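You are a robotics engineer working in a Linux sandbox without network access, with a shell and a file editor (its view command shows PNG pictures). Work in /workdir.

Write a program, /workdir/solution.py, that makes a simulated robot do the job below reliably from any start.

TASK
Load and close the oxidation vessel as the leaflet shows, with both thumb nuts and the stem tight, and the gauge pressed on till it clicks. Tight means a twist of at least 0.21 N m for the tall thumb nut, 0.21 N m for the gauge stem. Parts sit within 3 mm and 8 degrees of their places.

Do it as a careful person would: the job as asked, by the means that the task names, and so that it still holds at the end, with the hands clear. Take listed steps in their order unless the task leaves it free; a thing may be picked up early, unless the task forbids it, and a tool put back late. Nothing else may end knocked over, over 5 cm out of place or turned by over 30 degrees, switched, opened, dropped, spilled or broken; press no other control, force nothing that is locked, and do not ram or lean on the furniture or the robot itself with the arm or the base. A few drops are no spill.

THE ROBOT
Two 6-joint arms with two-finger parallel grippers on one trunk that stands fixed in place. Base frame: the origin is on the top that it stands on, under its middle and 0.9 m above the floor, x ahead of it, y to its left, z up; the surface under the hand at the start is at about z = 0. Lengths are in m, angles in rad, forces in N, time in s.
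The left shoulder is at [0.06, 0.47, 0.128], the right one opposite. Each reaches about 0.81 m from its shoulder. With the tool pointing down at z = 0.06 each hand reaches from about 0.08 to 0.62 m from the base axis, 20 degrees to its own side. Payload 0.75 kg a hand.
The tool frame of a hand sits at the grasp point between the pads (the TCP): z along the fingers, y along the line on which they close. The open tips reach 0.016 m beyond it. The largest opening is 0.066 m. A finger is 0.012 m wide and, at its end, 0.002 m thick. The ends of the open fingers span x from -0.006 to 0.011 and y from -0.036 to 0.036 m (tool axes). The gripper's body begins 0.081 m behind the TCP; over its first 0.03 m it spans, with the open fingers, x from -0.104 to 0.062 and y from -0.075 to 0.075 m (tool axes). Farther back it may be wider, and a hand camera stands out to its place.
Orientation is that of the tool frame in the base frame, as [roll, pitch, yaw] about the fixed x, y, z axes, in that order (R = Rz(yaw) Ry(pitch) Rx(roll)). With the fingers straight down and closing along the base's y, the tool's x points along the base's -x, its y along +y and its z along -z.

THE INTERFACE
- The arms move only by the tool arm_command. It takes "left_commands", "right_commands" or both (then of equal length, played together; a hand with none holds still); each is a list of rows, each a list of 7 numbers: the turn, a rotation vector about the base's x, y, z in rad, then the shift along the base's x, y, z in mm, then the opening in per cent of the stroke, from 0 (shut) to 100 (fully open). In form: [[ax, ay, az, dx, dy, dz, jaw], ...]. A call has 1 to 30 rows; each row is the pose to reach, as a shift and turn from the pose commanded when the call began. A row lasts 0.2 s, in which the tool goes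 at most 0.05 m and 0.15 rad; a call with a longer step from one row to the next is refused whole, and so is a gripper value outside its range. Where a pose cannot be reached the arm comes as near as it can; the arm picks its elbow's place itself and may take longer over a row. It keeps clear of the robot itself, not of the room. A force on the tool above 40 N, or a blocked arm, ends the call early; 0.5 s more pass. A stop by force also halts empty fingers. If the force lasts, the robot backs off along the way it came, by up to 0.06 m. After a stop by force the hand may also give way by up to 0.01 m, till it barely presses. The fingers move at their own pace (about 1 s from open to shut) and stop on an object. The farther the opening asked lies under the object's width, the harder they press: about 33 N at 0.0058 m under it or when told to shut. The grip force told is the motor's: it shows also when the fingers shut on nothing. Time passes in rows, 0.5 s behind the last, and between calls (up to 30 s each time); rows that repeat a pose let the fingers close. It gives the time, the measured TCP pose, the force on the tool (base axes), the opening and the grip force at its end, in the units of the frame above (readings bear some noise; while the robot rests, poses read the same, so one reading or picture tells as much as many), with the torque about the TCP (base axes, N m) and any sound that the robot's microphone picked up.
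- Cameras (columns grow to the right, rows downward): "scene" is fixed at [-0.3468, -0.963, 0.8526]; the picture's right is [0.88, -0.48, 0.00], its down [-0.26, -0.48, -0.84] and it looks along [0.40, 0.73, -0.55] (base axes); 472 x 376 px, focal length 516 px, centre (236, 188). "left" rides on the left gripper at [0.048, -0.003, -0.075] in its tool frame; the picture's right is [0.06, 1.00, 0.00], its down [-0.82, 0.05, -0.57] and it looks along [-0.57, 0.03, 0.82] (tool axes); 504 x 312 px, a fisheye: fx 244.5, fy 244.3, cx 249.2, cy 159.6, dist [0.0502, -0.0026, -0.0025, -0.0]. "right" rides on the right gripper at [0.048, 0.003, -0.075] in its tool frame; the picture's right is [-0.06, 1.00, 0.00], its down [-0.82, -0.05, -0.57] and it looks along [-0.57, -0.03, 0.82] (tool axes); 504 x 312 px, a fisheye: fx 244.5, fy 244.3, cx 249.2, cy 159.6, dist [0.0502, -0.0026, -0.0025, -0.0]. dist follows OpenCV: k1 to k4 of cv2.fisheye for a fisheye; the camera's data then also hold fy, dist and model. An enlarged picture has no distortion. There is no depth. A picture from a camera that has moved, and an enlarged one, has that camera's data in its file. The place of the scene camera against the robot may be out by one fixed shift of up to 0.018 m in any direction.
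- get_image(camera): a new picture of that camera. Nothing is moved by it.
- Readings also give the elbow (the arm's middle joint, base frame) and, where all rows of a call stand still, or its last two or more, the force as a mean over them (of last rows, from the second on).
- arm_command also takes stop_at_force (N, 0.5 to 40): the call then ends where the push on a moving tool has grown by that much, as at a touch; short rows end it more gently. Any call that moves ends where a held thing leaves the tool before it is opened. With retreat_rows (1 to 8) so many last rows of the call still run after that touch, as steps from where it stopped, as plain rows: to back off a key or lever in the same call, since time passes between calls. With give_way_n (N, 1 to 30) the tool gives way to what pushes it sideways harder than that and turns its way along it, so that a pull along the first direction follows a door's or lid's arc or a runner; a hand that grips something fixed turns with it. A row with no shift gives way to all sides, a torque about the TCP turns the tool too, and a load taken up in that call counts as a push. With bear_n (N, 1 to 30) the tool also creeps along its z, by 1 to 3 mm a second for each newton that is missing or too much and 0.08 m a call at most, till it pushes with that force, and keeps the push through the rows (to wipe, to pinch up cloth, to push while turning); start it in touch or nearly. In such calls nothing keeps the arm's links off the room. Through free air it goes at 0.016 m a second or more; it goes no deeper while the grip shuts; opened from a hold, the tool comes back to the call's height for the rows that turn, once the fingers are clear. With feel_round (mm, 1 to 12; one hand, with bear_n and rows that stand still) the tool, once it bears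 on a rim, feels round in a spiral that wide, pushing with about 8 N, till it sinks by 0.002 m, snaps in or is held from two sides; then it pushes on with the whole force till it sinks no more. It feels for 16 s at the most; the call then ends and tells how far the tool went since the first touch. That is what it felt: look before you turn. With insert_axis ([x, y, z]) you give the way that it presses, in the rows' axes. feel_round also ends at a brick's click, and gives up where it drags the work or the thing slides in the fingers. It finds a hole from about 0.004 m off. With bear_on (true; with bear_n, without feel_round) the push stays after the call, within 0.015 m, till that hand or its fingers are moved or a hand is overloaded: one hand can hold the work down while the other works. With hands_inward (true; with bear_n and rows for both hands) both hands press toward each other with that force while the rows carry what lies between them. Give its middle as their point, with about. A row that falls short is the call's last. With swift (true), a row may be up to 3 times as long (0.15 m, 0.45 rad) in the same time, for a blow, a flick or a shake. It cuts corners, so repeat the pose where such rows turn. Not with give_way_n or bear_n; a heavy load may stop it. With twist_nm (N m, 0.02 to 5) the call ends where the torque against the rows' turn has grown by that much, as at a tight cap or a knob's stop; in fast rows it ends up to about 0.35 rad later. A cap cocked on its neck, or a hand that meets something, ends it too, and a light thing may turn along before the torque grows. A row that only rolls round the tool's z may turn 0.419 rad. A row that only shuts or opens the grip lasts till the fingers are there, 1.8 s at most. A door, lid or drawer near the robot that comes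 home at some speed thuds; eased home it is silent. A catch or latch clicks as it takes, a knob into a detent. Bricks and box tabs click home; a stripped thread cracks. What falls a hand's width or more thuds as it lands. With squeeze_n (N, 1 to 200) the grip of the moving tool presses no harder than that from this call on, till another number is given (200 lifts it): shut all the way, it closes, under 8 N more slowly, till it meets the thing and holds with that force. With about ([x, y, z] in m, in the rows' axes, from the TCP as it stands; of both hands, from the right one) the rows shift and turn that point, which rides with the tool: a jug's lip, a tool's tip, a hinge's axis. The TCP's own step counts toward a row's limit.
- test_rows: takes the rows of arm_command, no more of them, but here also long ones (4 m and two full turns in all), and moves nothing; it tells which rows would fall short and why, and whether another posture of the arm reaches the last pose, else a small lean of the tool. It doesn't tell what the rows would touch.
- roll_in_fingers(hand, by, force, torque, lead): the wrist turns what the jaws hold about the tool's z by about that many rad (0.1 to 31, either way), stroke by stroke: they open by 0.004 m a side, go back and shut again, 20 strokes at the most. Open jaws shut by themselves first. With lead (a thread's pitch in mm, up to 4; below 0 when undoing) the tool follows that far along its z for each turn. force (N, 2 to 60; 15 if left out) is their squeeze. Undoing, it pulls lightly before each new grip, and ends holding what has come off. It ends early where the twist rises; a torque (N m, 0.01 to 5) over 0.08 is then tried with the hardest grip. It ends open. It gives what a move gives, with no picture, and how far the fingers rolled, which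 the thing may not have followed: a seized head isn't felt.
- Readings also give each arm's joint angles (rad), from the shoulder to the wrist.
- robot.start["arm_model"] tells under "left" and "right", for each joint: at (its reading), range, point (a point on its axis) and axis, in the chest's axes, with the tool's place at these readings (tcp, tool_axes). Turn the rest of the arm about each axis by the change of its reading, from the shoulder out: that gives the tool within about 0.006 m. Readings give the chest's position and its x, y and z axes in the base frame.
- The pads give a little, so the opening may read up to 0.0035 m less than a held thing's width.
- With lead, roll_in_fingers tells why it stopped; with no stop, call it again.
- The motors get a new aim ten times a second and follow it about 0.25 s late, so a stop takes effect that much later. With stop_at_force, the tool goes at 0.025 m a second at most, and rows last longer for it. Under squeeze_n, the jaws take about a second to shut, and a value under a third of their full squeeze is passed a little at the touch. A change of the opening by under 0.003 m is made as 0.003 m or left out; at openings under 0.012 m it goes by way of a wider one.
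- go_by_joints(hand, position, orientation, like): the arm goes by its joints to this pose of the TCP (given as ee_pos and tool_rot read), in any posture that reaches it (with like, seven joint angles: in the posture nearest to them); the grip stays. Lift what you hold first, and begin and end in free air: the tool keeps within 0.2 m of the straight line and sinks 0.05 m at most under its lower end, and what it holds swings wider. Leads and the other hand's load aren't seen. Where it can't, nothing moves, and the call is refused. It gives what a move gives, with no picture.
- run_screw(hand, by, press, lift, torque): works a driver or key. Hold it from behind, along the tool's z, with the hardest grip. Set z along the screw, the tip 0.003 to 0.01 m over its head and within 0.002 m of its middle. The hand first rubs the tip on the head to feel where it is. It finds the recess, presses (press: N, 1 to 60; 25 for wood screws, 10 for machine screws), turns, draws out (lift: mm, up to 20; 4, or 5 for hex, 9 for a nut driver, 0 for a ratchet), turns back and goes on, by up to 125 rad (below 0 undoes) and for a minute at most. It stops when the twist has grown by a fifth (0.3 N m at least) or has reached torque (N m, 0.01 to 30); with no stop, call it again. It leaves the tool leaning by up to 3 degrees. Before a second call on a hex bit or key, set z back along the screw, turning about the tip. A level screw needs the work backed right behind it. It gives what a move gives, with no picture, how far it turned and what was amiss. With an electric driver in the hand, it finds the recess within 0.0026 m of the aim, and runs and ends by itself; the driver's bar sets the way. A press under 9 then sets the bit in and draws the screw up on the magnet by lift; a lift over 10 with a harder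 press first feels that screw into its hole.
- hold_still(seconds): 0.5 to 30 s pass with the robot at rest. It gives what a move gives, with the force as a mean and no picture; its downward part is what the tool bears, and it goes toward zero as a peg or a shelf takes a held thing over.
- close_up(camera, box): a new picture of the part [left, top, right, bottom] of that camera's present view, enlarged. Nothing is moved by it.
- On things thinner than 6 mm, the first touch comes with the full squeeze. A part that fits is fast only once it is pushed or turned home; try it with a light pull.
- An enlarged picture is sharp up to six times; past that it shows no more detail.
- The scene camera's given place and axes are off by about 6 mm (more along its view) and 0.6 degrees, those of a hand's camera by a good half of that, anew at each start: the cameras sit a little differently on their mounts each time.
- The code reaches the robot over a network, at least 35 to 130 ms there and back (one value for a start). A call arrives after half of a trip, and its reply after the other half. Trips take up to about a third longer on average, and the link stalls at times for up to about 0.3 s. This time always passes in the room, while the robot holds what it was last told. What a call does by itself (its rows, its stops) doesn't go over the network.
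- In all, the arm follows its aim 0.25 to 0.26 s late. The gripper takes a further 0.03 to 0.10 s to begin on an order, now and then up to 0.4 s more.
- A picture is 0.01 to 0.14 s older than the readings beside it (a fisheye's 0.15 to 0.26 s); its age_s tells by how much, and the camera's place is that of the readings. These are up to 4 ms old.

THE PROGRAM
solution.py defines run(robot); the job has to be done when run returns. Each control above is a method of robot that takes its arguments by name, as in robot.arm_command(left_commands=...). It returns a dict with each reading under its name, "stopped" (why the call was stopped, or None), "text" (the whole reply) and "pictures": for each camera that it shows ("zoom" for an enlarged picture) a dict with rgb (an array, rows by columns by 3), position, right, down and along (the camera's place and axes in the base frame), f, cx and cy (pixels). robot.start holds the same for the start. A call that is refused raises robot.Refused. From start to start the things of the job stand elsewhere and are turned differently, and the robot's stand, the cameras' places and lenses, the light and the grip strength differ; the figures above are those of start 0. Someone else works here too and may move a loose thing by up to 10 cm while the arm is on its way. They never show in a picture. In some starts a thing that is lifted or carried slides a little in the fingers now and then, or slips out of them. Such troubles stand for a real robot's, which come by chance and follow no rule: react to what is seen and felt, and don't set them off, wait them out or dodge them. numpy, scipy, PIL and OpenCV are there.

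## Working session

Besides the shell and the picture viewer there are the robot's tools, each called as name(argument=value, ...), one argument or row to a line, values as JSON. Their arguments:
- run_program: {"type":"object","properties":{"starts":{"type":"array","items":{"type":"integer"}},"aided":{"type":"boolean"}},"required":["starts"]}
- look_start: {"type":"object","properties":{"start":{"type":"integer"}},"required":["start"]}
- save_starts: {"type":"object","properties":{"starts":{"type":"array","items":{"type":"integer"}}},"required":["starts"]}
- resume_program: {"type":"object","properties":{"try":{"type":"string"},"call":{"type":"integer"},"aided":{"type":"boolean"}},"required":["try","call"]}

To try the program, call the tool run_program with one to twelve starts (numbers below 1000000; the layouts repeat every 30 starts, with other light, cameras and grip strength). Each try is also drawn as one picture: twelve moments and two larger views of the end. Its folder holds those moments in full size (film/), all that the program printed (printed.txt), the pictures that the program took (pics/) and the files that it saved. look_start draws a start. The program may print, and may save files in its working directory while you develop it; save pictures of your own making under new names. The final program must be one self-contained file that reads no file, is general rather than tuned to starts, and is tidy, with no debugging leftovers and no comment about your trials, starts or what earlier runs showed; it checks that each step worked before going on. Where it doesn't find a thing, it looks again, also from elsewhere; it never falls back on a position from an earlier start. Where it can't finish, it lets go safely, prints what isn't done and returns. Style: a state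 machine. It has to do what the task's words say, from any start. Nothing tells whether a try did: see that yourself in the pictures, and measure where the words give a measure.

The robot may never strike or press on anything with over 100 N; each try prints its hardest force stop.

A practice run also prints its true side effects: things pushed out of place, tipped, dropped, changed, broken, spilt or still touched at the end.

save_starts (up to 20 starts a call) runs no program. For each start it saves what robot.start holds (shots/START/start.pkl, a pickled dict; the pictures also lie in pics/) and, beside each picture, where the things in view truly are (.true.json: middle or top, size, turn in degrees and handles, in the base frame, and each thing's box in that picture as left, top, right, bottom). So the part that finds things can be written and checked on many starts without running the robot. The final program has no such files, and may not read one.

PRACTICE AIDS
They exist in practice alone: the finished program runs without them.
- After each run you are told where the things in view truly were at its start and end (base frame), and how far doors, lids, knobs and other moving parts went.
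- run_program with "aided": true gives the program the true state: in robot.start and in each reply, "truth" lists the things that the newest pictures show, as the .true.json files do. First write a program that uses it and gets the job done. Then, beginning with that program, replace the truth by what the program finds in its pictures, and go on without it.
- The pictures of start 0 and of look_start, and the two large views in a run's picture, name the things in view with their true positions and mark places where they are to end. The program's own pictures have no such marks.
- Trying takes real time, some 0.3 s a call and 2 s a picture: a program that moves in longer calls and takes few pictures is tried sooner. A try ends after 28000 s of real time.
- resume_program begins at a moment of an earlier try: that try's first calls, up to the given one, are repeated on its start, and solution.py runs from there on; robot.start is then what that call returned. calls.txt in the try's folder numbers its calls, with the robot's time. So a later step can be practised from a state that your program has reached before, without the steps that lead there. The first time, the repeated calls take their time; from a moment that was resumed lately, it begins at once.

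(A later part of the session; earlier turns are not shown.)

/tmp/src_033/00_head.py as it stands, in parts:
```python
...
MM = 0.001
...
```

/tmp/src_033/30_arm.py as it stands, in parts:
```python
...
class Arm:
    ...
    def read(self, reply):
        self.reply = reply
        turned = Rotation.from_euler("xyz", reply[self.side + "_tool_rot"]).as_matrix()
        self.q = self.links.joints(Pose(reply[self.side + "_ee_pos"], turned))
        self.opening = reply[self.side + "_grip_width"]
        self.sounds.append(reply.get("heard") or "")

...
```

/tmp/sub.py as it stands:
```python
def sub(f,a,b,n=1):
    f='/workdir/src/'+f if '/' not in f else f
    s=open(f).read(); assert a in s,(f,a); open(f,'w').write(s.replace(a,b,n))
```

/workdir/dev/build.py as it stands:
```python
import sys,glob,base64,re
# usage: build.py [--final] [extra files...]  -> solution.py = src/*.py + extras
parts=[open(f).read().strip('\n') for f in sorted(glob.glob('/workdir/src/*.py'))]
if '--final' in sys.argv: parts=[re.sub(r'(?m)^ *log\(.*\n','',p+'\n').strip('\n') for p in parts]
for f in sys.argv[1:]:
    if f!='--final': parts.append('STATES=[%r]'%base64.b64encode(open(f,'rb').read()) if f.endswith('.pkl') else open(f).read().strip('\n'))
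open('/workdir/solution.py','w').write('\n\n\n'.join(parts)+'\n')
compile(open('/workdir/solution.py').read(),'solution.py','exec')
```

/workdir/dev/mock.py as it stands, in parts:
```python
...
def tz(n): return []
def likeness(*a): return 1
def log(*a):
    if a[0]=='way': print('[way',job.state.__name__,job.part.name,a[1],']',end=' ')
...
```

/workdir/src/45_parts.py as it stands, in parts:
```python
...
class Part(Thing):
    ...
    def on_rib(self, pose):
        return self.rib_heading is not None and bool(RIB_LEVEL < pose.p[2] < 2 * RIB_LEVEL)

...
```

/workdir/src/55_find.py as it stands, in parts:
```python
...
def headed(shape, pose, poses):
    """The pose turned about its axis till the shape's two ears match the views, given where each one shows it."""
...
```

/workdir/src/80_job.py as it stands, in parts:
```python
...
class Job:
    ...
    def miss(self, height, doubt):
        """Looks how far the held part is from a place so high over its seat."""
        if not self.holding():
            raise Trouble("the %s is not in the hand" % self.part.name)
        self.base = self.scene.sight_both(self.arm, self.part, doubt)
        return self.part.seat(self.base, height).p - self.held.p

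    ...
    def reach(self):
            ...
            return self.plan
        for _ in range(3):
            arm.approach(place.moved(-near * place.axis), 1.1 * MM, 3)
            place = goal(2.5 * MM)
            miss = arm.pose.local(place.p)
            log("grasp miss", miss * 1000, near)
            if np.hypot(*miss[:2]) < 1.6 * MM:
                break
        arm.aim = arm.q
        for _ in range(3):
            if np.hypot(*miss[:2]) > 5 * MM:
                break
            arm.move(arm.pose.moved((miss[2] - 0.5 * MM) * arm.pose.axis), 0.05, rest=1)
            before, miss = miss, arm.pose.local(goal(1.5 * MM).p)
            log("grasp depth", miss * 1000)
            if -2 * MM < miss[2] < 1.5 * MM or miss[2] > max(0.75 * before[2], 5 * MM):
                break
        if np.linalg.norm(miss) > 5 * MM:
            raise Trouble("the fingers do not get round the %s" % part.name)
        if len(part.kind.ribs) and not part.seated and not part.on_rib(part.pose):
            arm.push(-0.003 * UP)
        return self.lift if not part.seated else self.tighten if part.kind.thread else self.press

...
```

```bash
cd /workdir; W=150 dev/lg 038_start46 0 9999 "approach| f[0-9]|STATE|TRUTH|candid|grasp miss|NOTE|located|TROUBLE|\] held"
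```

```text
[629 1115] VARIANT gasket 3 20 0 0
[633 1120] MOVE 0.4403 right 0.0
[641 1134] grasp depth [0.66 0.13 1.02]
[642 1135] DOWN [229.27 -176.16 1.32] 179.6519 [233.33 -176.33 0.31] [-2.9, -1.4, 15.3]
[643 1136] closed 0.0222 17.2
[649 1143] RESULT held 0.0222 [3.68 -0.21 15.24] 2.009 [([0.241, -0.18, 0.039], 1, 0.038, -33.0)]
[653 1148] VARIANT gasket 3 20 0 0
[655 1150] MOVE 0.4454 right 0.0
[663 1163] grasp depth [1.11 0.3 1.15]
[664 1164] DOWN [242.4 -177.81 0.97] 179.5378 [237.82 -178.82 -0.08] [-1.6, -0.7, 13.7]
[665 1166] closed 0.023 18.5
[671 1172] RESULT held 0.023 [4.37 -0.18 15.84] 1.1767 [([0.244, -0.184, 0.04], 1, 0.039, -33.0)]
[675 1178] VARIANT gasket 0 20 0 0
[677 1181] MOVE 0.4415 right 0.0
[684 1190] grasp depth [-0.69 0.03 0.92]
[684 1190] DOWN [244.08 -181.7 0.99] 179.6274 [241.17 -182.25 0.08] [-2.0, -0.1, 6.9]
[685 1192] closed 0.023 17.8
[691 1198] RESULT held 0.023 [2.92 -0.2 15.72] 0.464 [([0.248, -0.184, 0.043], 1, 0.042, -34.0)]
[695 1204] VARIANT gasket 3 8 0 0
[697 1207] MOVE 0.4423 right 0.0
[705 1219] grasp depth [0.76 -0.21 1.07]
[706 1220] DOWN [246.12 -185.45 0.91] 179.8572 [242.31 -183.65 -0.05] [-0.7, 0.1, 14.0]
[707 1226] closed 0.0355 4.9
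[716 1236] RESULT held 0.0226 [3.89 -0.12 15.7 ] 1.0698 [([0.247, -0.186, 0.042], 1, 0.041, -29.0)]
[720 1242] VARIANT gasket 3 20 4 0
[722 1244] MOVE 0.4438 right 0.0
[730 1258] grasp depth [-0.84 0.18 1.04]
[732 1261] DOWN [240.31 -184.21 0.95] 179.8664 [243.1 -184.92 0.14] [-1.0, -0.5, 1.7]
[733 1262] closed 0.0222 17.3
[739 1268] RESULT held 0.0222 [2.75 -0.14 15.12] 2.2951 [([0.248, -0.186, 0.043], 1, 0.041, -29.0)]
[743 1274] VARIANT gasket 7 20 0 0
[745 1276] MOVE 0.4422 right 0.0
[752 1289] grasp depth [0.96 0.25 1.23]
[753 1290] DOWN [249.26 -182.96 1.21] 179.4161 [244.93 -184.12 -0.04] [-3.1, -3.2, 21.1]
[754 1292] closed 0.0227 17.9
[760 1298] RESULT held 0.0226 [4.07 -0.19 15.53] 1.2289 [([0.253, -0.187, 0.034], 0, 0.033, -27.0)]
[764 1303] VARIANT gasket 3 20 0 15
[766 1306] MOVE 0.3982 right 15.0
[773 1315] grasp depth [-0.18 -0.64 2.28]
[775 1316] grasp depth [-0.17 -0.7 2.24]
[777 1318] grasp depth [-0.23 -0.71 2.38]
[778 1319] DOWN [249.27 -186.29 1.65] 165.5915 [248.07 -186.95 -0.52] [0.4, -4.2, 21.9]
[779 1320] closed 0.0222 17.6
[785 1327] RESULT held 0.0221 [2.9 -0.12 16.54] 3.5536 [([0.251, -0.189, 0.034], 3, 0.033, -16.0)]
[789 1332] VARIANT gasket 3 20 0 30
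[791 1335] MOVE 0.3138 right 30.0
[798 1345] grasp depth [-0.09 1.11 2.3 ]
[800 1346] grasp depth [0.09 1.26 2.66]
[802 1347] grasp depth [0.14 1.13 2.58]
[803 1348] DOWN [247.23 -188.56 2.03] 149.8933 [246.06 -187.21 0.06] [2.6, -3.3, 18.3]
[804 1350] closed 0.0222 17.9
[809 1356] STOP arm_command stopped in row 8 (right hand): the arm was blocked (hand on something outside); the commanded pose is now the measured one
[809 1356] big miss right [-35.9 39.3 26.1] [6.1 -1.8 9.6] q0 [0.98 1.06 1.49 0.27 1.51 0.64] q [0.9 1.14 1.7 0.43 1.22 0.73] dq [137. 48. -33. 42. 9.
[810 1356] RESULT held 0.0221 [0.62 -0.19 16.98] 5.4099 [([0.209, -0.152, 0.06], 6, 0.058, -4.0)]
[811 1358] STOP arm_command stopped in row 6 (right hand): the force on the tool passed its limit at 56 N (the readings are from after the stop); the 
[811 1358] big miss right [0.7 4. 47.1] [3.5 -1. 3.1] q0 [0.9 1.14 1.7 0.43 1.22 0.73] q [0.9 1.13 1.73 0.46 1.17 0.63] dq [-1. 99. -38. -7. 99. -15.]
[814 1362] VARIANT washer 3 20 0 30
[818 1367] NO MOVE
[818 1367] VARIANT washer 3 20 0 30
[820 1370] NO MOVE
[820 1370] VARIANT washer 3 8 0 30
[822 1375] NO MOVE
[822 1375] VARIANT washer 3 20 4 30
[824 1377] NO MOVE
[824 1377] VARIANT washer 3 20 0 45
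[826 1378] NO MOVE
[826 1378] VARIANT ring 3 12 0 0
[831 1390] MOVE 0.6343 left 0.0
[840 1406] grasp depth [-1.07 0.09 1.03]
[841 1407] DOWN [177.15 84.24 0.48] 179.8124 [203.95 86.7 -0.58] [0.8, 2.4, 10.4]
[842 1409] closed 0.0051 13.0
[848 1416] RESULT held 0.0051 [3.96 26.6 13.87] 0.2741 [([0.203, 0.092, 0.038], 0, 0.036, -168.0)]
[852 1421] VARIANT ring 3 12 0 0
[854 1424] MOVE 0.6391 left 0.0
[861 1434] grasp depth [0.89 -0.36 0.66]
[862 1436] DOWN [195.5 115.52 0.54] 179.6074 [199.94 89.58 -0.47] [-1.1, 1.8, 11.2]
[863 1438] closed 0.0051 12.9
[869 1444] RESULT held 0.0051 [3.74 26.67 13.95] 1.267 [([0.203, 0.095, 0.037], 0, 0.035, -170.0)]
[873 1450] VARIANT ring 3 12 0 15
[875 1453] MOVE 0.526 left 15.0
[883 1466] grasp depth [0.19 0.99 1.29]
[884 1467] DOWN [192.54 121.8 1.2 ] 164.8535 [200.41 95.52 -0.23] [-3.2, 1.4, 11.3]
[885 1469] closed 0.0051 13.1
[891 1475] RESULT held 0.005 [-0.07 26.6 18.27] 7.3885 [([0.202, 0.101, 0.033], 9, 0.025, -170.0)]
```

```bash
cd /workdir; export OMP_NUM_THREADS=1 OPENBLAS_NUM_THREADS=1; python3 - <<'E'
exec(open('/tmp/sub.py').read())
sub('80_job.py','''        arm.aim = arm.q
        for _ in range(3):
            if np.hypot(*miss[:2]) > 5 * MM:''','''        arm.aim = arm.q
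        flat = len(part.kind.ribs) and not part.seated and not part.on_rib(part.pose)
        for _ in range(3):
            if np.hypot(*miss[:2]) > 5 * MM:''')
sub('80_job.py','if -2 * MM < miss[2] < 1.5 * MM or','if -2 * MM < miss[2] < (3 if flat else 1.5) * MM or')
sub('80_job.py','''        if len(part.kind.ribs) and not part.seated and not part.on_rib(part.pose):
            arm.push''','''        if flat:
            arm.push''')
sub('/workdir/dev/mock.py',"def likeness(*a): return 1","def likeness(*a): return 1\ndef headed(s,p,e): return p")
E
python3 dev/mock.py 0 4 > /tmp/a.txt 2>&1 & python3 dev/mock.py 1 4 > /tmp/b.txt 2>&1; wait; cat /tmp/a.txt /tmp/b.txt | cut -c1-250
```

```text
== 0 The vessel is loaded and closed.
   sim 945 s, 423 moves, 165 pics, cpu 38
== 4 The vessel is loaded and closed.
   sim 939 s, 411 moves, 155 pics, cpu 36
== 8 The vessel is loaded and closed.
   sim 905 s, 400 moves, 155 pics, cpu 27
== 12 The vessel is loaded and closed.
   sim 928 s, 412 moves, 160 pics, cpu 40
== 16 The vessel is loaded and closed.
   sim 912 s, 410 moves, 160 pics, cpu 37
== 20 The vessel is loaded and closed.
   sim 851 s, 384 moves, 150 pics, cpu 24
== 24 The vessel is loaded and closed.
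   sim 888 s, 398 moves, 155 pics, cpu 44
== 28 The vessel is loaded and closed.
   sim 897 s, 402 moves, 155 pics, cpu 32
== 1 The vessel is loaded and closed.
   sim 945 s, 413 moves, 160 pics, cpu 36
== 5 The vessel is loaded and closed.
   sim 879 s, 398 moves, 155 pics, cpu 30
== 9 The vessel is loaded and closed.
   sim 868 s, 391 moves, 150 pics, cpu 24
== 13 The vessel is loaded and closed.
   sim 883 s, 399 moves, 155 pics, cpu 32
== 17 [way set_down stem 0.005 ] The vessel is loaded and closed.
   sim 944 s, 417 moves, 160 pics, cpu 38
== 21 [way set_down stem 0.005 ] The vessel is loaded and closed.
   sim 951 s, 424 moves, 165 pics, cpu 54
== 25 [way set_down stem 0.0 ] The vessel is loaded and closed.
   sim 913 s, 405 moves, 155 pics, cpu 37
== 29 The vessel is loaded and closed.
   sim 884 s, 404 moves, 160 pics, cpu 34
```

```bash
cd /workdir; python3 dev/build.py exp/hooks.py; cp -r src /tmp/src_039
```

```text
(no output)
```

run_program(
  starts=[58,59,60,63,66,67,68,71,75,80,84,86],
  aided=true,
)

```text
start 58: the program ran to its end; ended at 739 s after 385 calls; force stops 0; side effects: none; picture: runs/039_start58/film.png
truly, at the start (base frame, m): glass liner middle [0.426, 0.132, 0.042], turned -109.0 degrees; copper coil middle [0.333, -0.091, 0.037], turned 143.0 degrees; white liner cover middle [0.053, 0.12, 0.009], turned -60.0 degrees; hold-down spring middle [0.308, 0.293, 0.008], turned -175.0 degrees; black seal ring middle [0.268, 0.219, 0.018], turned -113.0 degrees; steel vessel head middle [0.295, -0.23, 0.025], turned 97.0 degrees; steel washer middle [0.241, 0.155, 0.017], turned -113.0 degrees; steel washer middle [0.221, 0.109, 0.017], turned -113.0 degrees; copper gasket middle [0.132, -0.097, 0.017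], turned -75.0 degrees; tall thumb nut middle [0.412, -0.135, 0.012], turned 25.0 degrees; tall thumb nut middle [0.128, -0.176, 0.02], turned 67.0 degrees; gauge stem middle [0.397, 0.208, 0.012], turned -42.0 degrees; pressure gauge middle [0.103, -0.302, 0.02], turned 12.0 degrees; rib board middle [0.245, 0.164, 0.008], turned -113.0 degrees; peg board middle [0.129, -0.086, 0.011], turned -75.0 degrees; leaflet middle [0.613, -0.049, 0.133], turned -79.0 degrees
truly, at the end (base frame, m): glass liner middle [0.289, 0.02, 0.062], turned -17.0 degrees; copper coil middle [0.289, 0.021, 0.061], turned 147.0 degrees; white liner cover middle [0.29, 0.02, 0.11], turned -16.0 degrees; hold-down spring middle [0.289, 0.02, 0.118], turned 167.0 degrees; black seal ring middle [0.289, 0.021, 0.09], turned -38.0 degrees; steel vessel head middle [0.295, -0.23, 0.025], turned 97.0 degrees; steel washer middle [0.226, 0.133, 0.017], turned -115.0 degrees; steel washer middle [0.205, 0.088, 0.017], turned -115.0 degrees; copper gasket middle [0.132, -0.097, 0.017], turned -75.0 degrees; tall thumb nut middle [0.412, -0.135, 0.012], turned 25.0 degrees; tall thumb nut middle [0.128, -0.176, 0.02], turned 67.0 degrees; gauge stem middle [0.399, 0.211, 0.012], turned 27.0 degrees; pressure gauge middle [0.103, -0.302, 0.02], turned 12.0 degrees; steel ball pot middle [0.307, -0.602, 0.016], turned -78.0 degrees; black ball cup middle [0.2, -0.6, 0.006], turned -90.0 degrees; bronze thrust disc middle [0.2, -0.7, 0.005], turned -90.0 degrees
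check: the ring is not home
plan: no arm can take the spring to its place
plan: no arm can take the spring to its place
plan: no arm can take the spring to its place
reach: the spring is not where it was
plan: no arm can take the spring to its place
lift: the fingers have missed the spring
lift: the fingers have missed the spring
lift: the fingers have missed the spring
reach: the spring is not where it was
reach: the spring is not where it was
Not done: spring, head, washer, washer, nut, nut, gasket, stem, gauge

start 59: the program ran to its end; ended at 1624 s after 897 calls; force stops 0; side effects: none; picture: runs/039_start59/film.png
truly, at the start (base frame, m): glass liner middle [0.506, 0.263, 0.042], turned 75.0 degrees; copper coil middle [0.021, 0.152, 0.037], turned 11.0 degrees; white liner cover middle [0.418, 0.075, 0.009], turned 113.0 degrees; hold-down spring middle [0.356, 0.354, 0.008], turned 138.0 degrees; black seal ring middle [0.184, 0.202, 0.018], turned -113.0 degrees; steel vessel head middle [0.362, -0.243, 0.025], turned -125.0 degrees; steel washer middle [0.158, 0.138, 0.017], turned -113.0 degrees; steel washer middle [0.138, 0.092, 0.017], turned -113.0 degrees; copper gasket middle [0.245, -0.144, 0.017], turned -92.0 degrees; tall thumb nut middle [0.433, 0.211, 0.012], turned 37.0 degrees; tall thumb nut middle [0.344, 0.16, 0.014], turned -18.0 degrees; gauge stem middle [0.378, -0.073, 0.012], turned 171.0 degrees; pressure gauge middle [0.158, -0.256, 0.02], turned 56.0 degrees; steel ball pot middle [0.357, -0.552, 0.016], turned -78.0 degrees; black ball cup middle [0.25, -0.55, 0.006], turned -90.0 degrees; rib board middle [0.161, 0.147, 0.008], turned -113.0 degrees
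truly, at the end (base frame, m): glass liner middle [0.34, 0.07, 0.062], turned 170.0 degrees; white liner cover middle [0.34, 0.069, 0.11], turned 127.0 degrees; hold-down spring middle [0.339, 0.07, 0.118], turned 136.0 degrees; black seal ring middle [0.34, 0.07, 0.09], turned -33.0 degrees; steel vessel head middle [0.341, 0.069, 0.117], turned -90.0 degrees; steel washer middle [0.34, 0.009, 0.101], turned -14.0 degrees; steel washer middle [0.34, 0.132, 0.101], turned 156.0 degrees; copper gasket middle [0.341, 0.069, 0.133], turned -49.0 degrees; tall thumb nut middle [0.34, 0.132, 0.122], turned -162.0 degrees; tall thumb nut middle [0.34, 0.008, 0.122], turned 132.0 degrees; gauge stem middle [0.341, 0.069, 0.164], turned -14.0 degrees; pressure gauge middle [0.341, 0.069, 0.204], turned -34.0 degrees; steel ball pot middle [0.357, -0.552, 0.016], turned -78.0 degrees; black ball cup middle [0.25, -0.55, 0.006], turned -90.0 degrees; bronze thrust disc middle [0.25, -0.65, 0.005], turned -90.0 degrees; leaflet middle [0.599, -0.7, 0.133], turned -90.0 degrees
align: the coil is not in the hand
check: the coil is not to be seen
plan: no arm can take the coil to its place
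check: the coil is not to be seen
check: the gasket is not on its seat
The vessel is loaded and closed.

start 60: the program ran to its end; ended at 1541 s after 821 calls; force stops 1, the hardest at 45 N; side effects: none; picture: runs/039_start60/film.png
truly, at the start (base frame, m): glass liner middle [0.368, -0.113, 0.042], turned 10.0 degrees; copper coil middle [0.3, 0.113, 0.037], turned -103.0 degrees; white liner cover middle [0.444, 0.242, 0.009], turned -85.0 degrees; hold-down spring middle [0.162, 0.303, 0.008], turned -74.0 degrees; black seal ring middle [0.081, 0.216, 0.018], turned -89.0 degrees; steel vessel head middle [0.276, -0.347, 0.025], turned 48.0 degrees; steel washer middle [0.082, 0.146, 0.017], turned -89.0 degrees; steel washer middle [0.083, 0.096, 0.017], turned -89.0 degrees; copper gasket middle [0.108, -0.165, 0.017], turned -81.0 degrees; tall thumb nut middle [0.08, -0.042, 0.016], turned 87.0 degrees; tall thumb nut middle [0.328, -0.041, 0.012], turned -37.0 degrees; gauge stem middle [0.327, -0.196, 0.012], turned -126.0 degrees; pressure gauge middle [0.215, -0.136, 0.02], turned 123.0 degrees; leaflet middle [0.55, -0.171, 0.133], turned -99.0 degrees; rib board middle [0.082, 0.156, 0.008], turned -89.0 degrees; peg board middle [0.106, -0.153, 0.011], turned -81.0 degrees
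truly, at the end (base frame, m): glass liner middle [0.24, -0.03, 0.062], turned 8.0 degrees; copper coil middle [0.24, -0.031, 0.061], turned 139.0 degrees; white liner cover middle [0.24, -0.03, 0.11], turned -26.0 degrees; hold-down spring middle [0.24, -0.031, 0.118], turned 41.0 degrees; black seal ring middle [0.24, -0.03, 0.09], turned 93.0 degrees; steel vessel head middle [0.24, -0.03, 0.117], turned -90.0 degrees; steel washer middle [0.24, -0.092, 0.101], turned -165.0 degrees; steel washer middle [0.24, 0.032, 0.101], turned -180.0 degrees; copper gasket middle [0.24, -0.031, 0.133], turned -81.0 degrees; tall thumb nut middle [0.24, -0.092, 0.122], turned -174.0 degrees; tall thumb nut middle [0.24, 0.032, 0.122], turned -79.0 degrees; gauge stem middle [0.24, -0.03, 0.164], turned 151.0 degrees; pressure gauge middle [0.24, -0.031, 0.203], turned -117.0 degrees; steel ball pot middle [0.257, -0.652, 0.016], turned -78.0 degrees; black ball cup middle [0.15, -0.65, 0.006], turned -90.0 degrees
reach: the liner is not where it was
check: the ring is not home
reach: the fingers do not get round the ring
set_down: the right arm was stopped: stopped in row 1 (right hand): the held thing left the tool; the commanded pose is now the measured one
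insert: the gauge does not go in
The vessel is loaded and closed.

start 63: the program ran to its end; ended at 1351 s after 755 calls; force stops 0; side effects: none; picture: runs/039_start63/film.png
truly, at the start (base frame, m): glass liner middle [0.413, 0.06, 0.042], turned 66.0 degrees; copper coil middle [0.4, 0.187, 0.037], turned -177.0 degrees; white liner cover middle [0.325, 0.331, 0.009], turned -154.0 degrees; hold-down spring middle [0.531, 0.032, 0.008], turned -159.0 degrees; black seal ring middle [0.17, 0.19, 0.018], turned -76.0 degrees; steel vessel head middle [0.417, -0.286, 0.025], turned 1.0 degrees; steel washer middle [0.188, 0.122, 0.017], turned -76.0 degrees; steel washer middle [0.2, 0.073, 0.017], turned -76.0 degrees; copper gasket middle [0.204, -0.163, 0.017], turned -122.0 degrees; tall thumb nut middle [0.428, -0.203, 0.012], turned 27.0 degrees; tall thumb nut middle [0.461, -0.094, 0.014], turned -47.0 degrees; gauge stem middle [0.361, -0.166, 0.012], turned -104.0 degrees; pressure gauge middle [0.098, -0.218, 0.02], turned 24.0 degrees; peg board middle [0.21, -0.153, 0.011], turned -122.0 degrees; rib board middle [0.185, 0.131, 0.008], turned -76.0 degrees; leaflet middle [0.625, -0.235, 0.133], turned -93.0 degrees
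truly, at the end (base frame, m): glass liner middle [0.34, -0.03, 0.062], turned 96.0 degrees; copper coil middle [0.339, -0.029, 0.061], turned -86.0 degrees; white liner cover middle [0.34, -0.03, 0.11], turned -82.0 degrees; hold-down spring middle [0.339, -0.03, 0.118], turned -137.0 degrees; black seal ring middle [0.34, -0.029, 0.09], turned 106.0 degrees; steel vessel head middle [0.339, -0.03, 0.117], turned -90.0 degrees; steel washer middle [0.34, 0.032, 0.101], turned -151.0 degrees; steel washer middle [0.34, -0.091, 0.101], turned -164.0 degrees; copper gasket middle [0.339, -0.031, 0.133], turned 102.0 degrees; tall thumb nut middle [0.34, 0.032, 0.122], turned 132.0 degrees; tall thumb nut middle [0.34, -0.092, 0.122], turned -176.0 degrees; gauge stem middle [0.339, -0.03, 0.164], turned -146.0 degrees; pressure gauge middle [0.339, -0.03, 0.203], turned -110.0 degrees; steel ball pot middle [0.357, -0.652, 0.016], turned -78.0 degrees; black ball cup middle [0.25, -0.65, 0.006], turned -90.0 degrees; computer mouse middle [0.08, 0.628, 0.019], turned -95.0 degrees
check: the coil is not to be seen
The vessel is loaded and closed.

start 66: the program ran to its end; ended at 1390 s after 785 calls; force stops 0; side effects: none; picture: runs/039_start66/film.png
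truly, at the start (base frame, m): glass liner middle [0.425, 0.021, 0.042], turned -149.0 degrees; copper coil middle [0.141, 0.324, 0.037], turned 58.0 degrees; white liner cover middle [0.349, 0.217, 0.009], turned -99.0 degrees; hold-down spring middle [0.315, 0.116, 0.008], turned -156.0 degrees; black seal ring middle [0.212, 0.173, 0.018], turned -117.0 degrees; steel vessel head middle [0.376, -0.211, 0.025], turned 12.0 degrees; steel washer middle [0.18, 0.111, 0.017], turned -117.0 degrees; steel washer middle [0.157, 0.066, 0.017], turned -117.0 degrees; copper gasket middle [0.245, -0.262, 0.017], turned -90.0 degrees; tall thumb nut middle [0.186, -0.262, 0.012], turned 35.0 degrees; tall thumb nut middle [0.423, -0.301, 0.014], turned 165.0 degrees; gauge stem middle [0.314, 0.065, 0.012], turned 133.0 degrees; pressure gauge middle [0.178, -0.35, 0.02], turned -175.0 degrees; peg board middle [0.245, -0.25, 0.011], turned -90.0 degrees; rib board middle [0.185, 0.12, 0.008], turned -117.0 degrees; leaflet middle [0.626, -0.21, 0.133], turned -93.0 degrees
truly, at the end (base frame, m): glass liner middle [0.339, -0.03, 0.062], turned -159.0 degrees; copper coil middle [0.339, -0.031, 0.061], turned -64.0 degrees; white liner cover middle [0.34, -0.03, 0.11], turned -7.0 degrees; hold-down spring middle [0.339, -0.03, 0.118], turned -109.0 degrees; black seal ring middle [0.338, -0.031, 0.09], turned 110.0 degrees; steel vessel head middle [0.34, -0.031, 0.117], turned -90.0 degrees; steel washer middle [0.341, 0.032, 0.101], turned -16.0 degrees; steel washer middle [0.34, -0.092, 0.101], turned 2.0 degrees; copper gasket middle [0.341, -0.031, 0.133], turned -165.0 degrees; tall thumb nut middle [0.34, -0.092, 0.122], turned -138.0 degrees; tall thumb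 nut middle [0.34, 0.032, 0.122], turned 119.0 degrees; gauge stem middle [0.34, -0.031, 0.164], turned 76.0 degrees; pressure gauge middle [0.34, -0.031, 0.203], turned -40.0 degrees; steel ball pot middle [0.357, -0.652, 0.016], turned -78.0 degrees; black ball cup middle [0.25, -0.65, 0.006], turned -90.0 degrees; peg board middle [0.245, -0.25, 0.011], turned -90.0 degrees
check: the ring is not home
reach: the head is not where it was
The vessel is loaded and closed.

start 67: the program ran to its end; ended at 1650 s after 874 calls; force stops 0; side effects: none; picture: runs/039_start67/film.png
truly, at the start (base frame, m): glass liner middle [0.54, 0.223, 0.042], turned -28.0 degrees; copper coil middle [0.347, 0.366, 0.037], turned 0.0 degrees; white liner cover middle [0.367, 0.28, 0.009], turned -92.0 degrees; hold-down spring middle [0.339, 0.194, 0.008], turned 78.0 degrees; black seal ring middle [0.191, 0.32, 0.018], turned -71.0 degrees; steel vessel head middle [0.336, -0.196, 0.025], turned 101.0 degrees; steel washer middle [0.214, 0.254, 0.017], turned -71.0 degrees; steel washer middle [0.23, 0.207, 0.017], turned -71.0 degrees; copper gasket middle [0.136, -0.121, 0.017], turned -113.0 degrees; tall thumb nut middle [0.356, -0.042, 0.012], turned -143.0 degrees; tall thumb nut middle [0.229, 0.085, 0.014], turned 153.0 degrees; gauge stem middle [0.415, 0.091, 0.012], turned -91.0 degrees; pressure gauge middle [0.066, -0.222, 0.02], turned 68.0 degrees; rib board middle [0.21, 0.263, 0.008], turned -71.0 degrees; peg board middle [0.141, -0.11, 0.011], turned -113.0 degrees; leaflet middle [0.664, -0.067, 0.133], turned -92.0 degrees
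truly, at the end (base frame, m): glass liner middle [0.34, 0.071, 0.062], turned -26.0 degrees; copper coil middle [0.34, 0.071, 0.061], turned 90.0 degrees; white liner cover middle [0.339, 0.071, 0.11], turned -4.0 degrees; hold-down spring middle [0.338, 0.07, 0.118], turned 80.0 degrees; black seal ring middle [0.341, 0.07, 0.09], turned 92.0 degrees; steel vessel head middle [0.34, 0.07, 0.117], turned 90.0 degrees; steel washer middle [0.34, 0.008, 0.101], turned 2.0 degrees; steel washer middle [0.34, 0.131, 0.101], turned -13.0 degrees; copper gasket middle [0.34, 0.07, 0.133], turned -91.0 degrees; tall thumb nut middle [0.34, 0.132, 0.122], turned 112.0 degrees; tall thumb nut middle [0.34, 0.008, 0.122], turned -163.0 degrees; gauge stem middle [0.34, 0.07, 0.164], turned 156.0 degrees; pressure gauge middle [0.34, 0.07, 0.203], turned -8.0 degrees; steel ball pot middle [0.357, -0.552, 0.016], turned -78.0 degrees; black ball cup middle [0.25, -0.55, 0.006], turned -90.0 degrees; bronze thrust disc middle [0.25, -0.65, 0.005], turned -90.0 degrees
carry: the left arm was stopped: stopped in row 5 (left hand): the held thing left the tool; the commanded pose is now the measured one
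check: the ring is not home
The vessel is loaded and closed.

start 68: the program ran to its end; ended at 1162 s after 674 calls; force stops 0; side effects: none; picture: runs/039_start68/film.png
truly, at the start (base frame, m): glass liner middle [0.266, 0.029, 0.042], turned -79.0 degrees; copper coil middle [0.489, 0.208, 0.037], turned 109.0 degrees; white liner cover middle [0.489, 0.09, 0.009], turned 90.0 degrees; hold-down spring middle [0.342, 0.22, 0.008], turned 24.0 degrees; black seal ring middle [0.169, 0.193, 0.018], turned -107.0 degrees; steel vessel head middle [0.414, -0.279, 0.025], turned -136.0 degrees; steel washer middle [0.148, 0.127, 0.017], turned -107.0 degrees; steel washer middle [0.133, 0.079, 0.017], turned -107.0 degrees; copper gasket middle [0.113, -0.151, 0.017], turned -76.0 degrees; tall thumb nut middle [0.377, 0.066, 0.012], turned -58.0 degrees; tall thumb nut middle [0.448, -0.082, 0.014], turned -25.0 degrees; gauge stem middle [0.382, -0.164, 0.012], turned 3.0 degrees; pressure gauge middle [0.283, -0.075, 0.02], turned 49.0 degrees; rib board middle [0.151, 0.136, 0.008], turned -107.0 degrees; peg board middle [0.11, -0.139, 0.011], turned -76.0 degrees; leaflet middle [0.646, -0.175, 0.133], turned -82.0 degrees
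truly, at the end (base frame, m): glass liner middle [0.34, -0.03, 0.062], turned -1.0 degrees; copper coil middle [0.341, -0.029, 0.061], turned 156.0 degrees; white liner cover middle [0.34, -0.03, 0.11], turned 76.0 degrees; hold-down spring middle [0.34, -0.031, 0.118], turned 122.0 degrees; black seal ring middle [0.34, -0.029, 0.091], turned 112.0 degrees; steel vessel head middle [0.341, -0.031, 0.118], turned 90.0 degrees; steel washer middle [0.34, 0.031, 0.105], turned -18.0 degrees; steel washer middle [0.341, -0.091, 0.099], turned 13.0 degrees; copper gasket middle [0.113, -0.151, 0.017], turned -76.0 degrees; tall thumb nut middle [0.34, -0.092, 0.12], turned -180.0 degrees; tall thumb nut middle [0.34, 0.032, 0.126], turned 179.0 degrees; gauge stem middle [0.382, -0.164, 0.012], turned 3.0 degrees; pressure gauge middle [0.283, -0.075, 0.02], turned 49.0 degrees; steel ball pot middle [0.357, -0.652, 0.016], turned -78.0 degrees; black ball cup middle [0.25, -0.65, 0.006], turned -90.0 degrees; computer mouse middle [0.08, 0.628, 0.019], turned -95.0 degrees
check: the ring is not home
set_down: the right arm was stopped: stopped in row 9 (right hand): the held thing left the tool; the commanded pose is now the measured one
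screw: the fingers have lost the nut
tighten: the nut does not come tight
reach: the nut is not where it was
tighten: the nut does not come tight
lift: the nut is not in the hand
tighten: the nut does not come tight
lift: the nut is not in the hand
tighten: the nut does not come tight
lift: the nut is not in the hand
tighten: the nut does not come tight
Not done: nut, nut, gasket, stem, gauge

start 71: the program ran to its end; ended at 1554 s after 875 calls; force stops 0; side effects: none; picture: runs/039_start71/film.png
truly, at the start (base frame, m): glass liner middle [0.491, 0.284, 0.042], turned -122.0 degrees; copper coil middle [0.468, 0.003, 0.037], turned 125.0 degrees; white liner cover middle [0.404, 0.076, 0.009], turned 74.0 degrees; hold-down spring middle [0.243, -0.003, 0.008], turned 61.0 degrees; black seal ring middle [0.153, 0.189, 0.018], turned -99.0 degrees; steel vessel head middle [0.407, -0.372, 0.025], turned -42.0 degrees; steel washer middle [0.142, 0.12, 0.017], turned -99.0 degrees; steel washer middle [0.134, 0.071, 0.017], turned -99.0 degrees; copper gasket middle [0.199, -0.236, 0.017], turned -70.0 degrees; tall thumb nut middle [0.37, -0.205, 0.012], turned 78.0 degrees; tall thumb nut middle [0.158, -0.13, 0.02], turned -170.0 degrees; gauge stem middle [0.273, -0.413, 0.012], turned -167.0 degrees; pressure gauge middle [0.391, -0.085, 0.02], turned -151.0 degrees; rib board middle [0.144, 0.13, 0.008], turned -99.0 degrees; peg board middle [0.195, -0.225, 0.011], turned -70.0 degrees; leaflet middle [0.66, -0.127, 0.133], turned -81.0 degrees
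truly, at the end (base frame, m): glass liner middle [0.341, -0.03, 0.062], turned 90.0 degrees; white liner cover middle [0.34, -0.029, 0.11], turned 90.0 degrees; hold-down spring middle [0.341, -0.029, 0.118], turned 141.0 degrees; black seal ring middle [0.342, -0.03, 0.09], turned 176.0 degrees; steel vessel head middle [0.341, -0.03, 0.117], turned 90.0 degrees; steel washer middle [0.341, 0.032, 0.102], turned -163.0 degrees; steel washer middle [0.34, -0.091, 0.101], turned 6.0 degrees; tall thumb nut middle [0.34, 0.032, 0.123], turned 14.0 degrees; tall thumb nut middle [0.34, -0.092, 0.122], turned 126.0 degrees; gauge stem middle [0.341, -0.031, 0.165], turned -75.0 degrees; pressure gauge middle [0.341, -0.031, 0.204], turned 104.0 degrees; steel ball pot middle [0.357, -0.652, 0.016], turned -78.0 degrees; black ball cup middle [0.25, -0.65, 0.006], turned -90.0 degrees; computer mouse middle [0.08, 0.628, 0.019], turned -95.0 degrees; peg board middle [0.194, -0.226, 0.011], turned -70.0 degrees; bronze thrust disc middle [0.25, -0.75, 0.005], turned -90.0 degrees
check: the coil is not to be seen
check: the ring is not home
screw: the fingers have lost the nut
check: the gasket is not on its seat
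reach: the gasket is not where it was
check: the gasket is not to be seen
check: the gasket is not on its seat
The vessel is loaded and closed.

start 75: the program ran to its end; ended at 1452 s after 807 calls; force stops 0; side effects: none; picture: runs/039_start75/film.png
truly, at the start (base frame, m): glass liner middle [0.54, 0.235, 0.042], turned 69.0 degrees; copper coil middle [0.211, 0.447, 0.037], turned -146.0 degrees; white liner cover middle [0.382, 0.357, 0.009], turned 137.0 degrees; hold-down spring middle [0.396, 0.107, 0.008], turned -173.0 degrees; black seal ring middle [0.261, 0.321, 0.018], turned -83.0 degrees; steel vessel head middle [0.331, -0.202, 0.025], turned -93.0 degrees; steel washer middle [0.271, 0.252, 0.017], turned -83.0 degrees; steel washer middle [0.277, 0.202, 0.017], turned -83.0 degrees; copper gasket middle [0.154, -0.151, 0.017], turned -113.0 degrees; tall thumb nut middle [0.172, -0.093, 0.02], turned -16.0 degrees; tall thumb nut middle [0.332, -0.071, 0.014], turned 95.0 degrees; gauge stem middle [0.424, -0.176, 0.012], turned 74.0 degrees; pressure gauge middle [0.473, -0.009, 0.02], turned 176.0 degrees; rib board middle [0.269, 0.262, 0.008], turned -83.0 degrees; peg board middle [0.159, -0.14, 0.011], turned -113.0 degrees; leaflet middle [0.649, -0.095, 0.133], turned -80.0 degrees
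truly, at the end (base frame, m): glass liner middle [0.34, 0.07, 0.062], turned 69.0 degrees; copper coil middle [0.339, 0.07, 0.061], turned -154.0 degrees; white liner cover middle [0.339, 0.07, 0.11], turned -134.0 degrees; hold-down spring middle [0.339, 0.071, 0.118], turned -173.0 degrees; black seal ring middle [0.34, 0.069, 0.09], turned 103.0 degrees; steel vessel head middle [0.34, 0.069, 0.117], turned 90.0 degrees; steel washer middle [0.339, 0.132, 0.101], turned -157.0 degrees; steel washer middle [0.34, 0.009, 0.101], turned -165.0 degrees; tall thumb nut middle [0.34, 0.008, 0.122], turned -157.0 degrees; tall thumb nut middle [0.34, 0.132, 0.122], turned 134.0 degrees; gauge stem middle [0.34, 0.069, 0.164], turned 175.0 degrees; pressure gauge middle [0.34, 0.069, 0.203], turned 177.0 degrees; steel ball pot middle [0.357, -0.552, 0.016], turned -78.0 degrees; black ball cup middle [0.25, -0.55, 0.006], turned -90.0 degrees; bronze thrust disc middle [0.25, -0.65, 0.005], turned -90.0 degrees; rib board middle [0.269, 0.264, 0.008], turned -83.0 degrees
check: the ring is not home
reach: the nut is not where it was
The vessel is loaded and closed.

start 80: the program ran to its end; ended at 1247 s after 668 calls; force stops 0; side effects: none; picture: runs/039_start80/film.png
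truly, at the start (base frame, m): glass liner middle [0.253, 0.3, 0.042], turned 155.0 degrees; copper coil middle [0.426, -0.019, 0.037], turned 133.0 degrees; white liner cover middle [0.514, 0.078, 0.009], turned -141.0 degrees; hold-down spring middle [0.065, 0.168, 0.008], turned 178.0 degrees; black seal ring middle [0.22, 0.215, 0.018], turned -90.0 degrees; steel vessel head middle [0.423, -0.342, 0.025], turned 93.0 degrees; steel washer middle [0.22, 0.145, 0.017], turned -90.0 degrees; steel washer middle [0.221, 0.095, 0.017], turned -90.0 degrees; copper gasket middle [0.259, -0.308, 0.017], turned -89.0 degrees; tall thumb nut middle [0.246, -0.082, 0.012], turned -68.0 degrees; tall thumb nut middle [0.161, -0.327, 0.014], turned 169.0 degrees; gauge stem middle [0.342, -0.18, 0.012], turned -73.0 degrees; pressure gauge middle [0.157, -0.231, 0.02], turned -25.0 degrees; rib board middle [0.22, 0.155, 0.008], turned -90.0 degrees; leaflet middle [0.591, -0.218, 0.133], turned -87.0 degrees; peg board middle [0.259, -0.296, 0.011], turned -89.0 degrees
truly, at the end (base frame, m): glass liner middle [0.34, -0.031, 0.062], turned -113.0 degrees; copper coil middle [0.34, -0.03, 0.061], turned 144.0 degrees; black seal ring middle [0.34, -0.03, 0.09], turned 112.0 degrees; steel vessel head middle [0.34, -0.031, 0.117], turned -91.0 degrees; steel washer middle [0.341, 0.032, 0.101], turned -16.0 degrees; steel washer middle [0.34, -0.092, 0.101], turned -1.0 degrees; tall thumb nut middle [0.34, -0.092, 0.122], turned -71.0 degrees; tall thumb nut middle [0.34, 0.032, 0.122], turned 43.0 degrees; gauge stem middle [0.34, -0.031, 0.164], turned -143.0 degrees; pressure gauge middle [0.34, -0.031, 0.203], turned 78.0 degrees; steel ball pot middle [0.357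, -0.652, 0.016], turned -78.0 degrees; peg board middle [0.259, -0.296, 0.011], turned -89.0 degrees; black ball cup middle [0.25, -0.65, 0.006], turned -90.0 degrees; computer mouse middle [0.08, 0.628, 0.019], turned -95.0 degrees; bronze thrust disc middle [0.25, -0.75, 0.005], turned -90.0 degrees; leaflet middle [0.591, -0.218, 0.133], turned -87.0 degrees
check: the ring is not home
The vessel is loaded and closed.

start 84: the program ran to its end; ended at 1445 s after 767 calls; force stops 0; side effects: none; picture: runs/039_start84/film.png
truly, at the start (base frame, m): glass liner middle [0.498, 0.248, 0.042], turned 18.0 degrees; copper coil middle [0.211, 0.311, 0.037], turned -9.0 degrees; white liner cover middle [0.48, 0.032, 0.009], turned 29.0 degrees; hold-down spring middle [0.258, 0.015, 0.008], turned 6.0 degrees; black seal ring middle [0.163, 0.171, 0.018], turned -111.0 degrees; steel vessel head middle [0.146, -0.273, 0.025], turned 89.0 degrees; steel washer middle [0.138, 0.105, 0.017], turned -111.0 degrees; steel washer middle [0.121, 0.058, 0.017], turned -111.0 degrees; copper gasket middle [0.245, -0.262, 0.017], turned -90.0 degrees; tall thumb nut middle [0.341, -0.256, 0.012], turned 29.0 degrees; tall thumb nut middle [0.343, -0.384, 0.014], turned -48.0 degrees; gauge stem middle [0.42, -0.145, 0.012], turned 111.0 degrees; pressure gauge middle [0.44, -0.053, 0.02], turned 153.0 degrees; peg board middle [0.245, -0.25, 0.011], turned -90.0 degrees; rib board middle [0.142, 0.114, 0.008], turned -111.0 degrees; leaflet middle [0.661, -0.174, 0.133], turned -93.0 degrees
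truly, at the end (base frame, m): glass liner middle [0.341, -0.03, 0.062], turned 75.0 degrees; copper coil middle [0.341, -0.029, 0.061], turned -130.0 degrees; white liner cover middle [0.34, -0.03, 0.11], turned 8.0 degrees; hold-down spring middle [0.341, -0.031, 0.118], turned -2.0 degrees; black seal ring middle [0.342, -0.03, 0.09], turned -172.0 degrees; steel vessel head middle [0.34, -0.031, 0.117], turned -90.0 degrees; steel washer middle [0.34, -0.092, 0.101], turned -154.0 degrees; steel washer middle [0.341, 0.032, 0.101], turned -172.0 degrees; copper gasket middle [0.34, -0.031, 0.133], turned -166.0 degrees; tall thumb nut middle [0.34, 0.032, 0.122], turned 155.0 degrees; tall thumb nut middle [0.34, -0.092, 0.122], turned -76.0 degrees; gauge stem middle [0.34, -0.031, 0.164], turned -179.0 degrees; pressure gauge middle [0.34, -0.031, 0.203], turned 108.0 degrees; steel ball pot middle [0.357, -0.652, 0.016], turned -78.0 degrees; black ball cup middle [0.25, -0.65, 0.006], turned -90.0 degrees; peg board middle [0.245, -0.25, 0.011], turned -90.0 degrees
check: the ring is not home
check: the ring is not home
The vessel is loaded and closed.

start 86: the program ran to its end; ended at 1287 s after 682 calls; force stops 0; side effects: none; picture: runs/039_start86/film.png
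truly, at the start (base frame, m): glass liner middle [0.233, -0.099, 0.042], turned -42.0 degrees; copper coil middle [0.346, 0.077, 0.037], turned -101.0 degrees; white liner cover middle [0.338, -0.001, 0.009], turned -154.0 degrees; hold-down spring middle [0.298, 0.218, 0.008], turned 157.0 degrees; black seal ring middle [0.174, 0.199, 0.018], turned -99.0 degrees; steel vessel head middle [-0.002, -0.22, 0.025], turned -89.0 degrees; steel washer middle [0.164, 0.13, 0.017], turned -99.0 degrees; steel washer middle [0.156, 0.081, 0.017], turned -99.0 degrees; copper gasket middle [0.115, -0.197, 0.017], turned -110.0 degrees; tall thumb nut middle [0.166, -0.062, 0.012], turned 79.0 degrees; tall thumb nut middle [0.148, -0.351, 0.014], turned -72.0 degrees; gauge stem middle [0.293, -0.274, 0.012], turned -7.0 degrees; pressure gauge middle [0.283, -0.197, 0.02], turned -170.0 degrees; leaflet middle [0.544, -0.156, 0.133], turned -101.0 degrees; rib board middle [0.165, 0.14, 0.008], turned -99.0 degrees; peg board middle [0.119, -0.186, 0.011], turned -110.0 degrees
truly, at the end (base frame, m): glass liner middle [0.24, 0.02, 0.062], turned 63.0 degrees; copper coil middle [0.239, 0.019, 0.061], turned -103.0 degrees; white liner cover middle [0.24, 0.02, 0.11], turned -155.0 degrees; hold-down spring middle [0.24, 0.02, 0.118], turned 159.0 degrees; black seal ring middle [0.241, 0.019, 0.09], turned 82.0 degrees; steel vessel head middle [0.24, 0.019, 0.117], turned -91.0 degrees; steel washer middle [0.24, -0.041, 0.101], turned 171.0 degrees; steel washer middle [0.239, 0.082, 0.101], turned -177.0 degrees; copper gasket middle [0.24, 0.019, 0.133], turned 26.0 degrees; tall thumb nut middle [0.24, -0.042, 0.122], turned 7.0 degrees; tall thumb nut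 middle [0.24, 0.082, 0.122], turned -175.0 degrees; gauge stem middle [0.24, 0.019, 0.164], turned -42.0 degrees; pressure gauge middle [0.24, 0.019, 0.203], turned 129.0 degrees; steel ball pot middle [0.257, -0.602, 0.016], turned -78.0 degrees; black ball cup middle [0.15, -0.6, 0.006], turned -90.0 degrees; leaflet middle [0.499, -0.75, 0.133], turned -90.0 degrees
The vessel is loaded and closed.
```

```bash
cd /workdir; for s in 58 59 60 63 66 67 68 71 75 80 84 86; do echo "== $s"; grep -h "TROUBLE\|STOP" runs/039_start$s/log.txt | grep -v "twist\|torque" | cut -c1-170 | head -14; done
```

```text
== 58
[185 368] TROUBLE check the ring is not home [([0.289, 0.02, 0.105], 16, 0.093, -35.0)]
[208 410] TROUBLE plan no arm can take the spring to its place [([0.289, 0.02, 0.118], 0, 0.11, 167.0)]
[214 420] TROUBLE plan no arm can take the spring to its place [([0.289, 0.02, 0.118], 0, 0.11, 167.0)]
[226 439] TROUBLE plan no arm can take the spring to its place [([0.289, 0.02, 0.118], 0, 0.11, 167.0)]
[236 462] TROUBLE reach the spring is not where it was [([0.289, 0.02, 0.118], 0, 0.11, 167.0)]
[243 473] TROUBLE plan no arm can take the spring to its place [([0.289, 0.02, 0.118], 0, 0.11, 167.0)]
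[293 562] TROUBLE lift the fingers have missed the spring [([0.289, 0.02, 0.118], 0, 0.11, 167.0)]
[313 597] TROUBLE lift the fingers have missed the spring [([0.289, 0.02, 0.118], 0, 0.11, 167.0)]
[329 628] TROUBLE lift the fingers have missed the spring [([0.289, 0.02, 0.118], 0, 0.11, 167.0)]
[336 650] TROUBLE reach the spring is not where it was [([0.289, 0.02, 0.118], 0, 0.11, 167.0)]
[380 731] TROUBLE reach the spring is not where it was [([0.289, 0.02, 0.118], 0, 0.11, 167.0)]
== 59
[109 237] STOP arm_command stopped in row 5 (left hand): the held thing left the tool; the commanded pose is now the measured one
[112 245] TROUBLE align the coil is not in the hand [([0.407, 0.105, 0.023], 97, -0.002, 138.0)]
[116 249] TROUBLE check the coil is not to be seen [([0.407, 0.105, 0.023], 97, -0.002, 138.0)]
[122 256] TROUBLE plan no arm can take the coil to its place [([0.407, 0.105, 0.023], 97, -0.002, 138.0)]
[188 373] TROUBLE check the coil is not to be seen [([0.34, 0.069, 0.061], 0, 0.024, 79.0)]
[696 1255] TROUBLE check the gasket is not on its seat [([0.34, 0.069, 0.139], 30, 0.132, -30.0)]
== 60
[60 148] TROUBLE reach the liner is not where it was [([0.41, -0.172, 0.042], 0, 0.0, 8.0)]
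[204 398] TROUBLE check the ring is not home [([0.24, -0.03, 0.105], 21, 0.09, 94.0)]
[213 419] STOP arm_command stopped in row 4 (right hand): the force on the tool passed its limit at 45 N (the readings are from after the stop); the commanded pose is now
[216 420] TROUBLE reach the fingers do not get round the ring [([0.24, -0.03, 0.09], 0, 0.088, 93.0)]
[312 586] STOP arm_command stopped in row 1 (right hand): the held thing left the tool; the commanded pose is now the measured one
[312 586] TROUBLE set_down the right arm was stopped: stopped in row 1 (right hand): the held thing left the tool; the commanded pose is now the measured one [([0.08, -0.
[799 1490] TROUBLE insert the gauge does not go in [([0.24, -0.031, 0.212], 3, 0.191, 138.0)]
== 63
[110 218] TROUBLE check the coil is not to be seen [([0.339, -0.028, 0.061], 0, 0.024, -86.0)]
== 66
[191 348] TROUBLE check the ring is not home [([0.339, -0.029, 0.102], 17, 0.09, 107.0)]
[208 380] TROUBLE reach the head is not where it was [([0.433, -0.157, 0.025], 0, 0.0, 13.0)]
== 67
[94 200] STOP arm_command stopped in row 5 (left hand): the held thing left the tool; the commanded pose is now the measured one
[94 200] TROUBLE carry the left arm was stopped: stopped in row 5 (left hand): the held thing left the tool; the commanded pose is now the measured one [([0.345, 0.366, 0
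[210 411] TROUBLE check the ring is not home [([0.34, 0.071, 0.097], 15, 0.085, 92.0)]
== 68
[199 369] TROUBLE check the ring is not home [([0.34, -0.028, 0.104], 19, 0.089, 111.0)]
[301 558] STOP arm_command stopped in row 9 (right hand): the held thing left the tool; the commanded pose is now the measured one
[301 558] TROUBLE set_down the right arm was stopped: stopped in row 9 (right hand): the held thing left the tool; the commanded pose is now the measured one [([0.377, 0.
[391 728] TROUBLE screw the fingers have lost the nut [([0.377, 0.066, 0.012], 77, -0.006, -58.0), ([0.34, 0.032, 0.126], 0, 0.106, 176.0)]
[562 983] TROUBLE tighten the nut does not come tight [([0.34, -0.092, 0.12], 0, 0.1, 179.0), ([0.34, 0.032, 0.126], 0, 0.106, 179.0)]
[571 1002] TROUBLE reach the nut is not where it was [([0.34, -0.092, 0.12], 0, 0.1, 179.0), ([0.34, 0.032, 0.126], 0, 0.106, 179.0)]
[583 1022] TROUBLE tighten the nut does not come tight [([0.34, -0.092, 0.12], 0, 0.1, 179.0), ([0.34, 0.032, 0.126], 0, 0.106, 179.0)]
[600 1048] STOP arm_command stopped in row 4 (right hand): the held thing left the tool; the commanded pose is now the measured one
[600 1048] TROUBLE lift the nut is not in the hand [([0.34, -0.092, 0.12], 0, 0.1, 179.0), ([0.34, 0.032, 0.126], 0, 0.106, 179.0)]
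[612 1064] TROUBLE tighten the nut does not come tight [([0.34, -0.092, 0.12], 0, 0.1, 179.0), ([0.34, 0.032, 0.126], 0, 0.106, 179.0)]
[627 1088] STOP arm_command stopped in row 4 (right hand): the held thing left the tool; the commanded pose is now the measured one
[627 1088] TROUBLE lift the nut is not in the hand [([0.34, -0.092, 0.12], 0, 0.1, -180.0), ([0.34, 0.032, 0.126], 0, 0.106, 179.0)]
[641 1112] TROUBLE tighten the nut does not come tight [([0.34, -0.092, 0.12], 0, 0.1, -180.0), ([0.34, 0.032, 0.126], 0, 0.106, 179.0)]
[655 1135] STOP arm_command stopped in row 4 (right hand): the held thing left the tool; the commanded pose is now the measured one
== 71
[115 222] TROUBLE check the coil is not to be seen [([0.341, -0.03, 0.061], 0, 0.024, 138.0)]
[248 459] TROUBLE check the ring is not home [([0.34, -0.028, 0.105], 21, 0.089, 178.0)]
[427 796] STOP arm_command stopped in row 1 (left hand): the held thing left the tool; the commanded pose is now the measured one
[428 799] TROUBLE screw the fingers have lost the nut [([0.34, 0.032, 0.123], 0, 0.103, 139.0), ([0.158, -0.13, 0.02], 78, 0.002, -170.0)]
[636 1142] TROUBLE check the gasket is not on its seat [([0.341, -0.03, 0.139], 32, 0.132, 95.0)]
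[642 1156] TROUBLE reach the gasket is not where it was [([0.341, -0.03, 0.139], 32, 0.132, 95.0)]
[646 1160] TROUBLE check the gasket is not to be seen [([0.341, -0.03, 0.139], 32, 0.132, 95.0)]
[684 1215] TROUBLE check the gasket is not on its seat [([0.341, -0.03, 0.139], 32, 0.132, 95.0)]
== 75
[177 323] TROUBLE check the ring is not home [([0.339, 0.07, 0.104], 18, 0.091, 103.0)]
[425 786] TROUBLE reach the nut is not where it was [([0.172, -0.093, 0.02], 77, 0.002, -16.0), ([0.34, 0.132, 0.122], 0, 0.102, -160.0)]
== 80
[189 366] TROUBLE check the ring is not home [([0.34, -0.03, 0.103], 20, 0.087, 109.0)]
== 84
[199 383] TROUBLE check the ring is not home [([0.338, -0.028, 0.104], 28, 0.083, -172.0)]
[215 409] TROUBLE check the ring is not home [([0.34, -0.03, 0.1], 21, 0.087, -173.0)]
== 86
```

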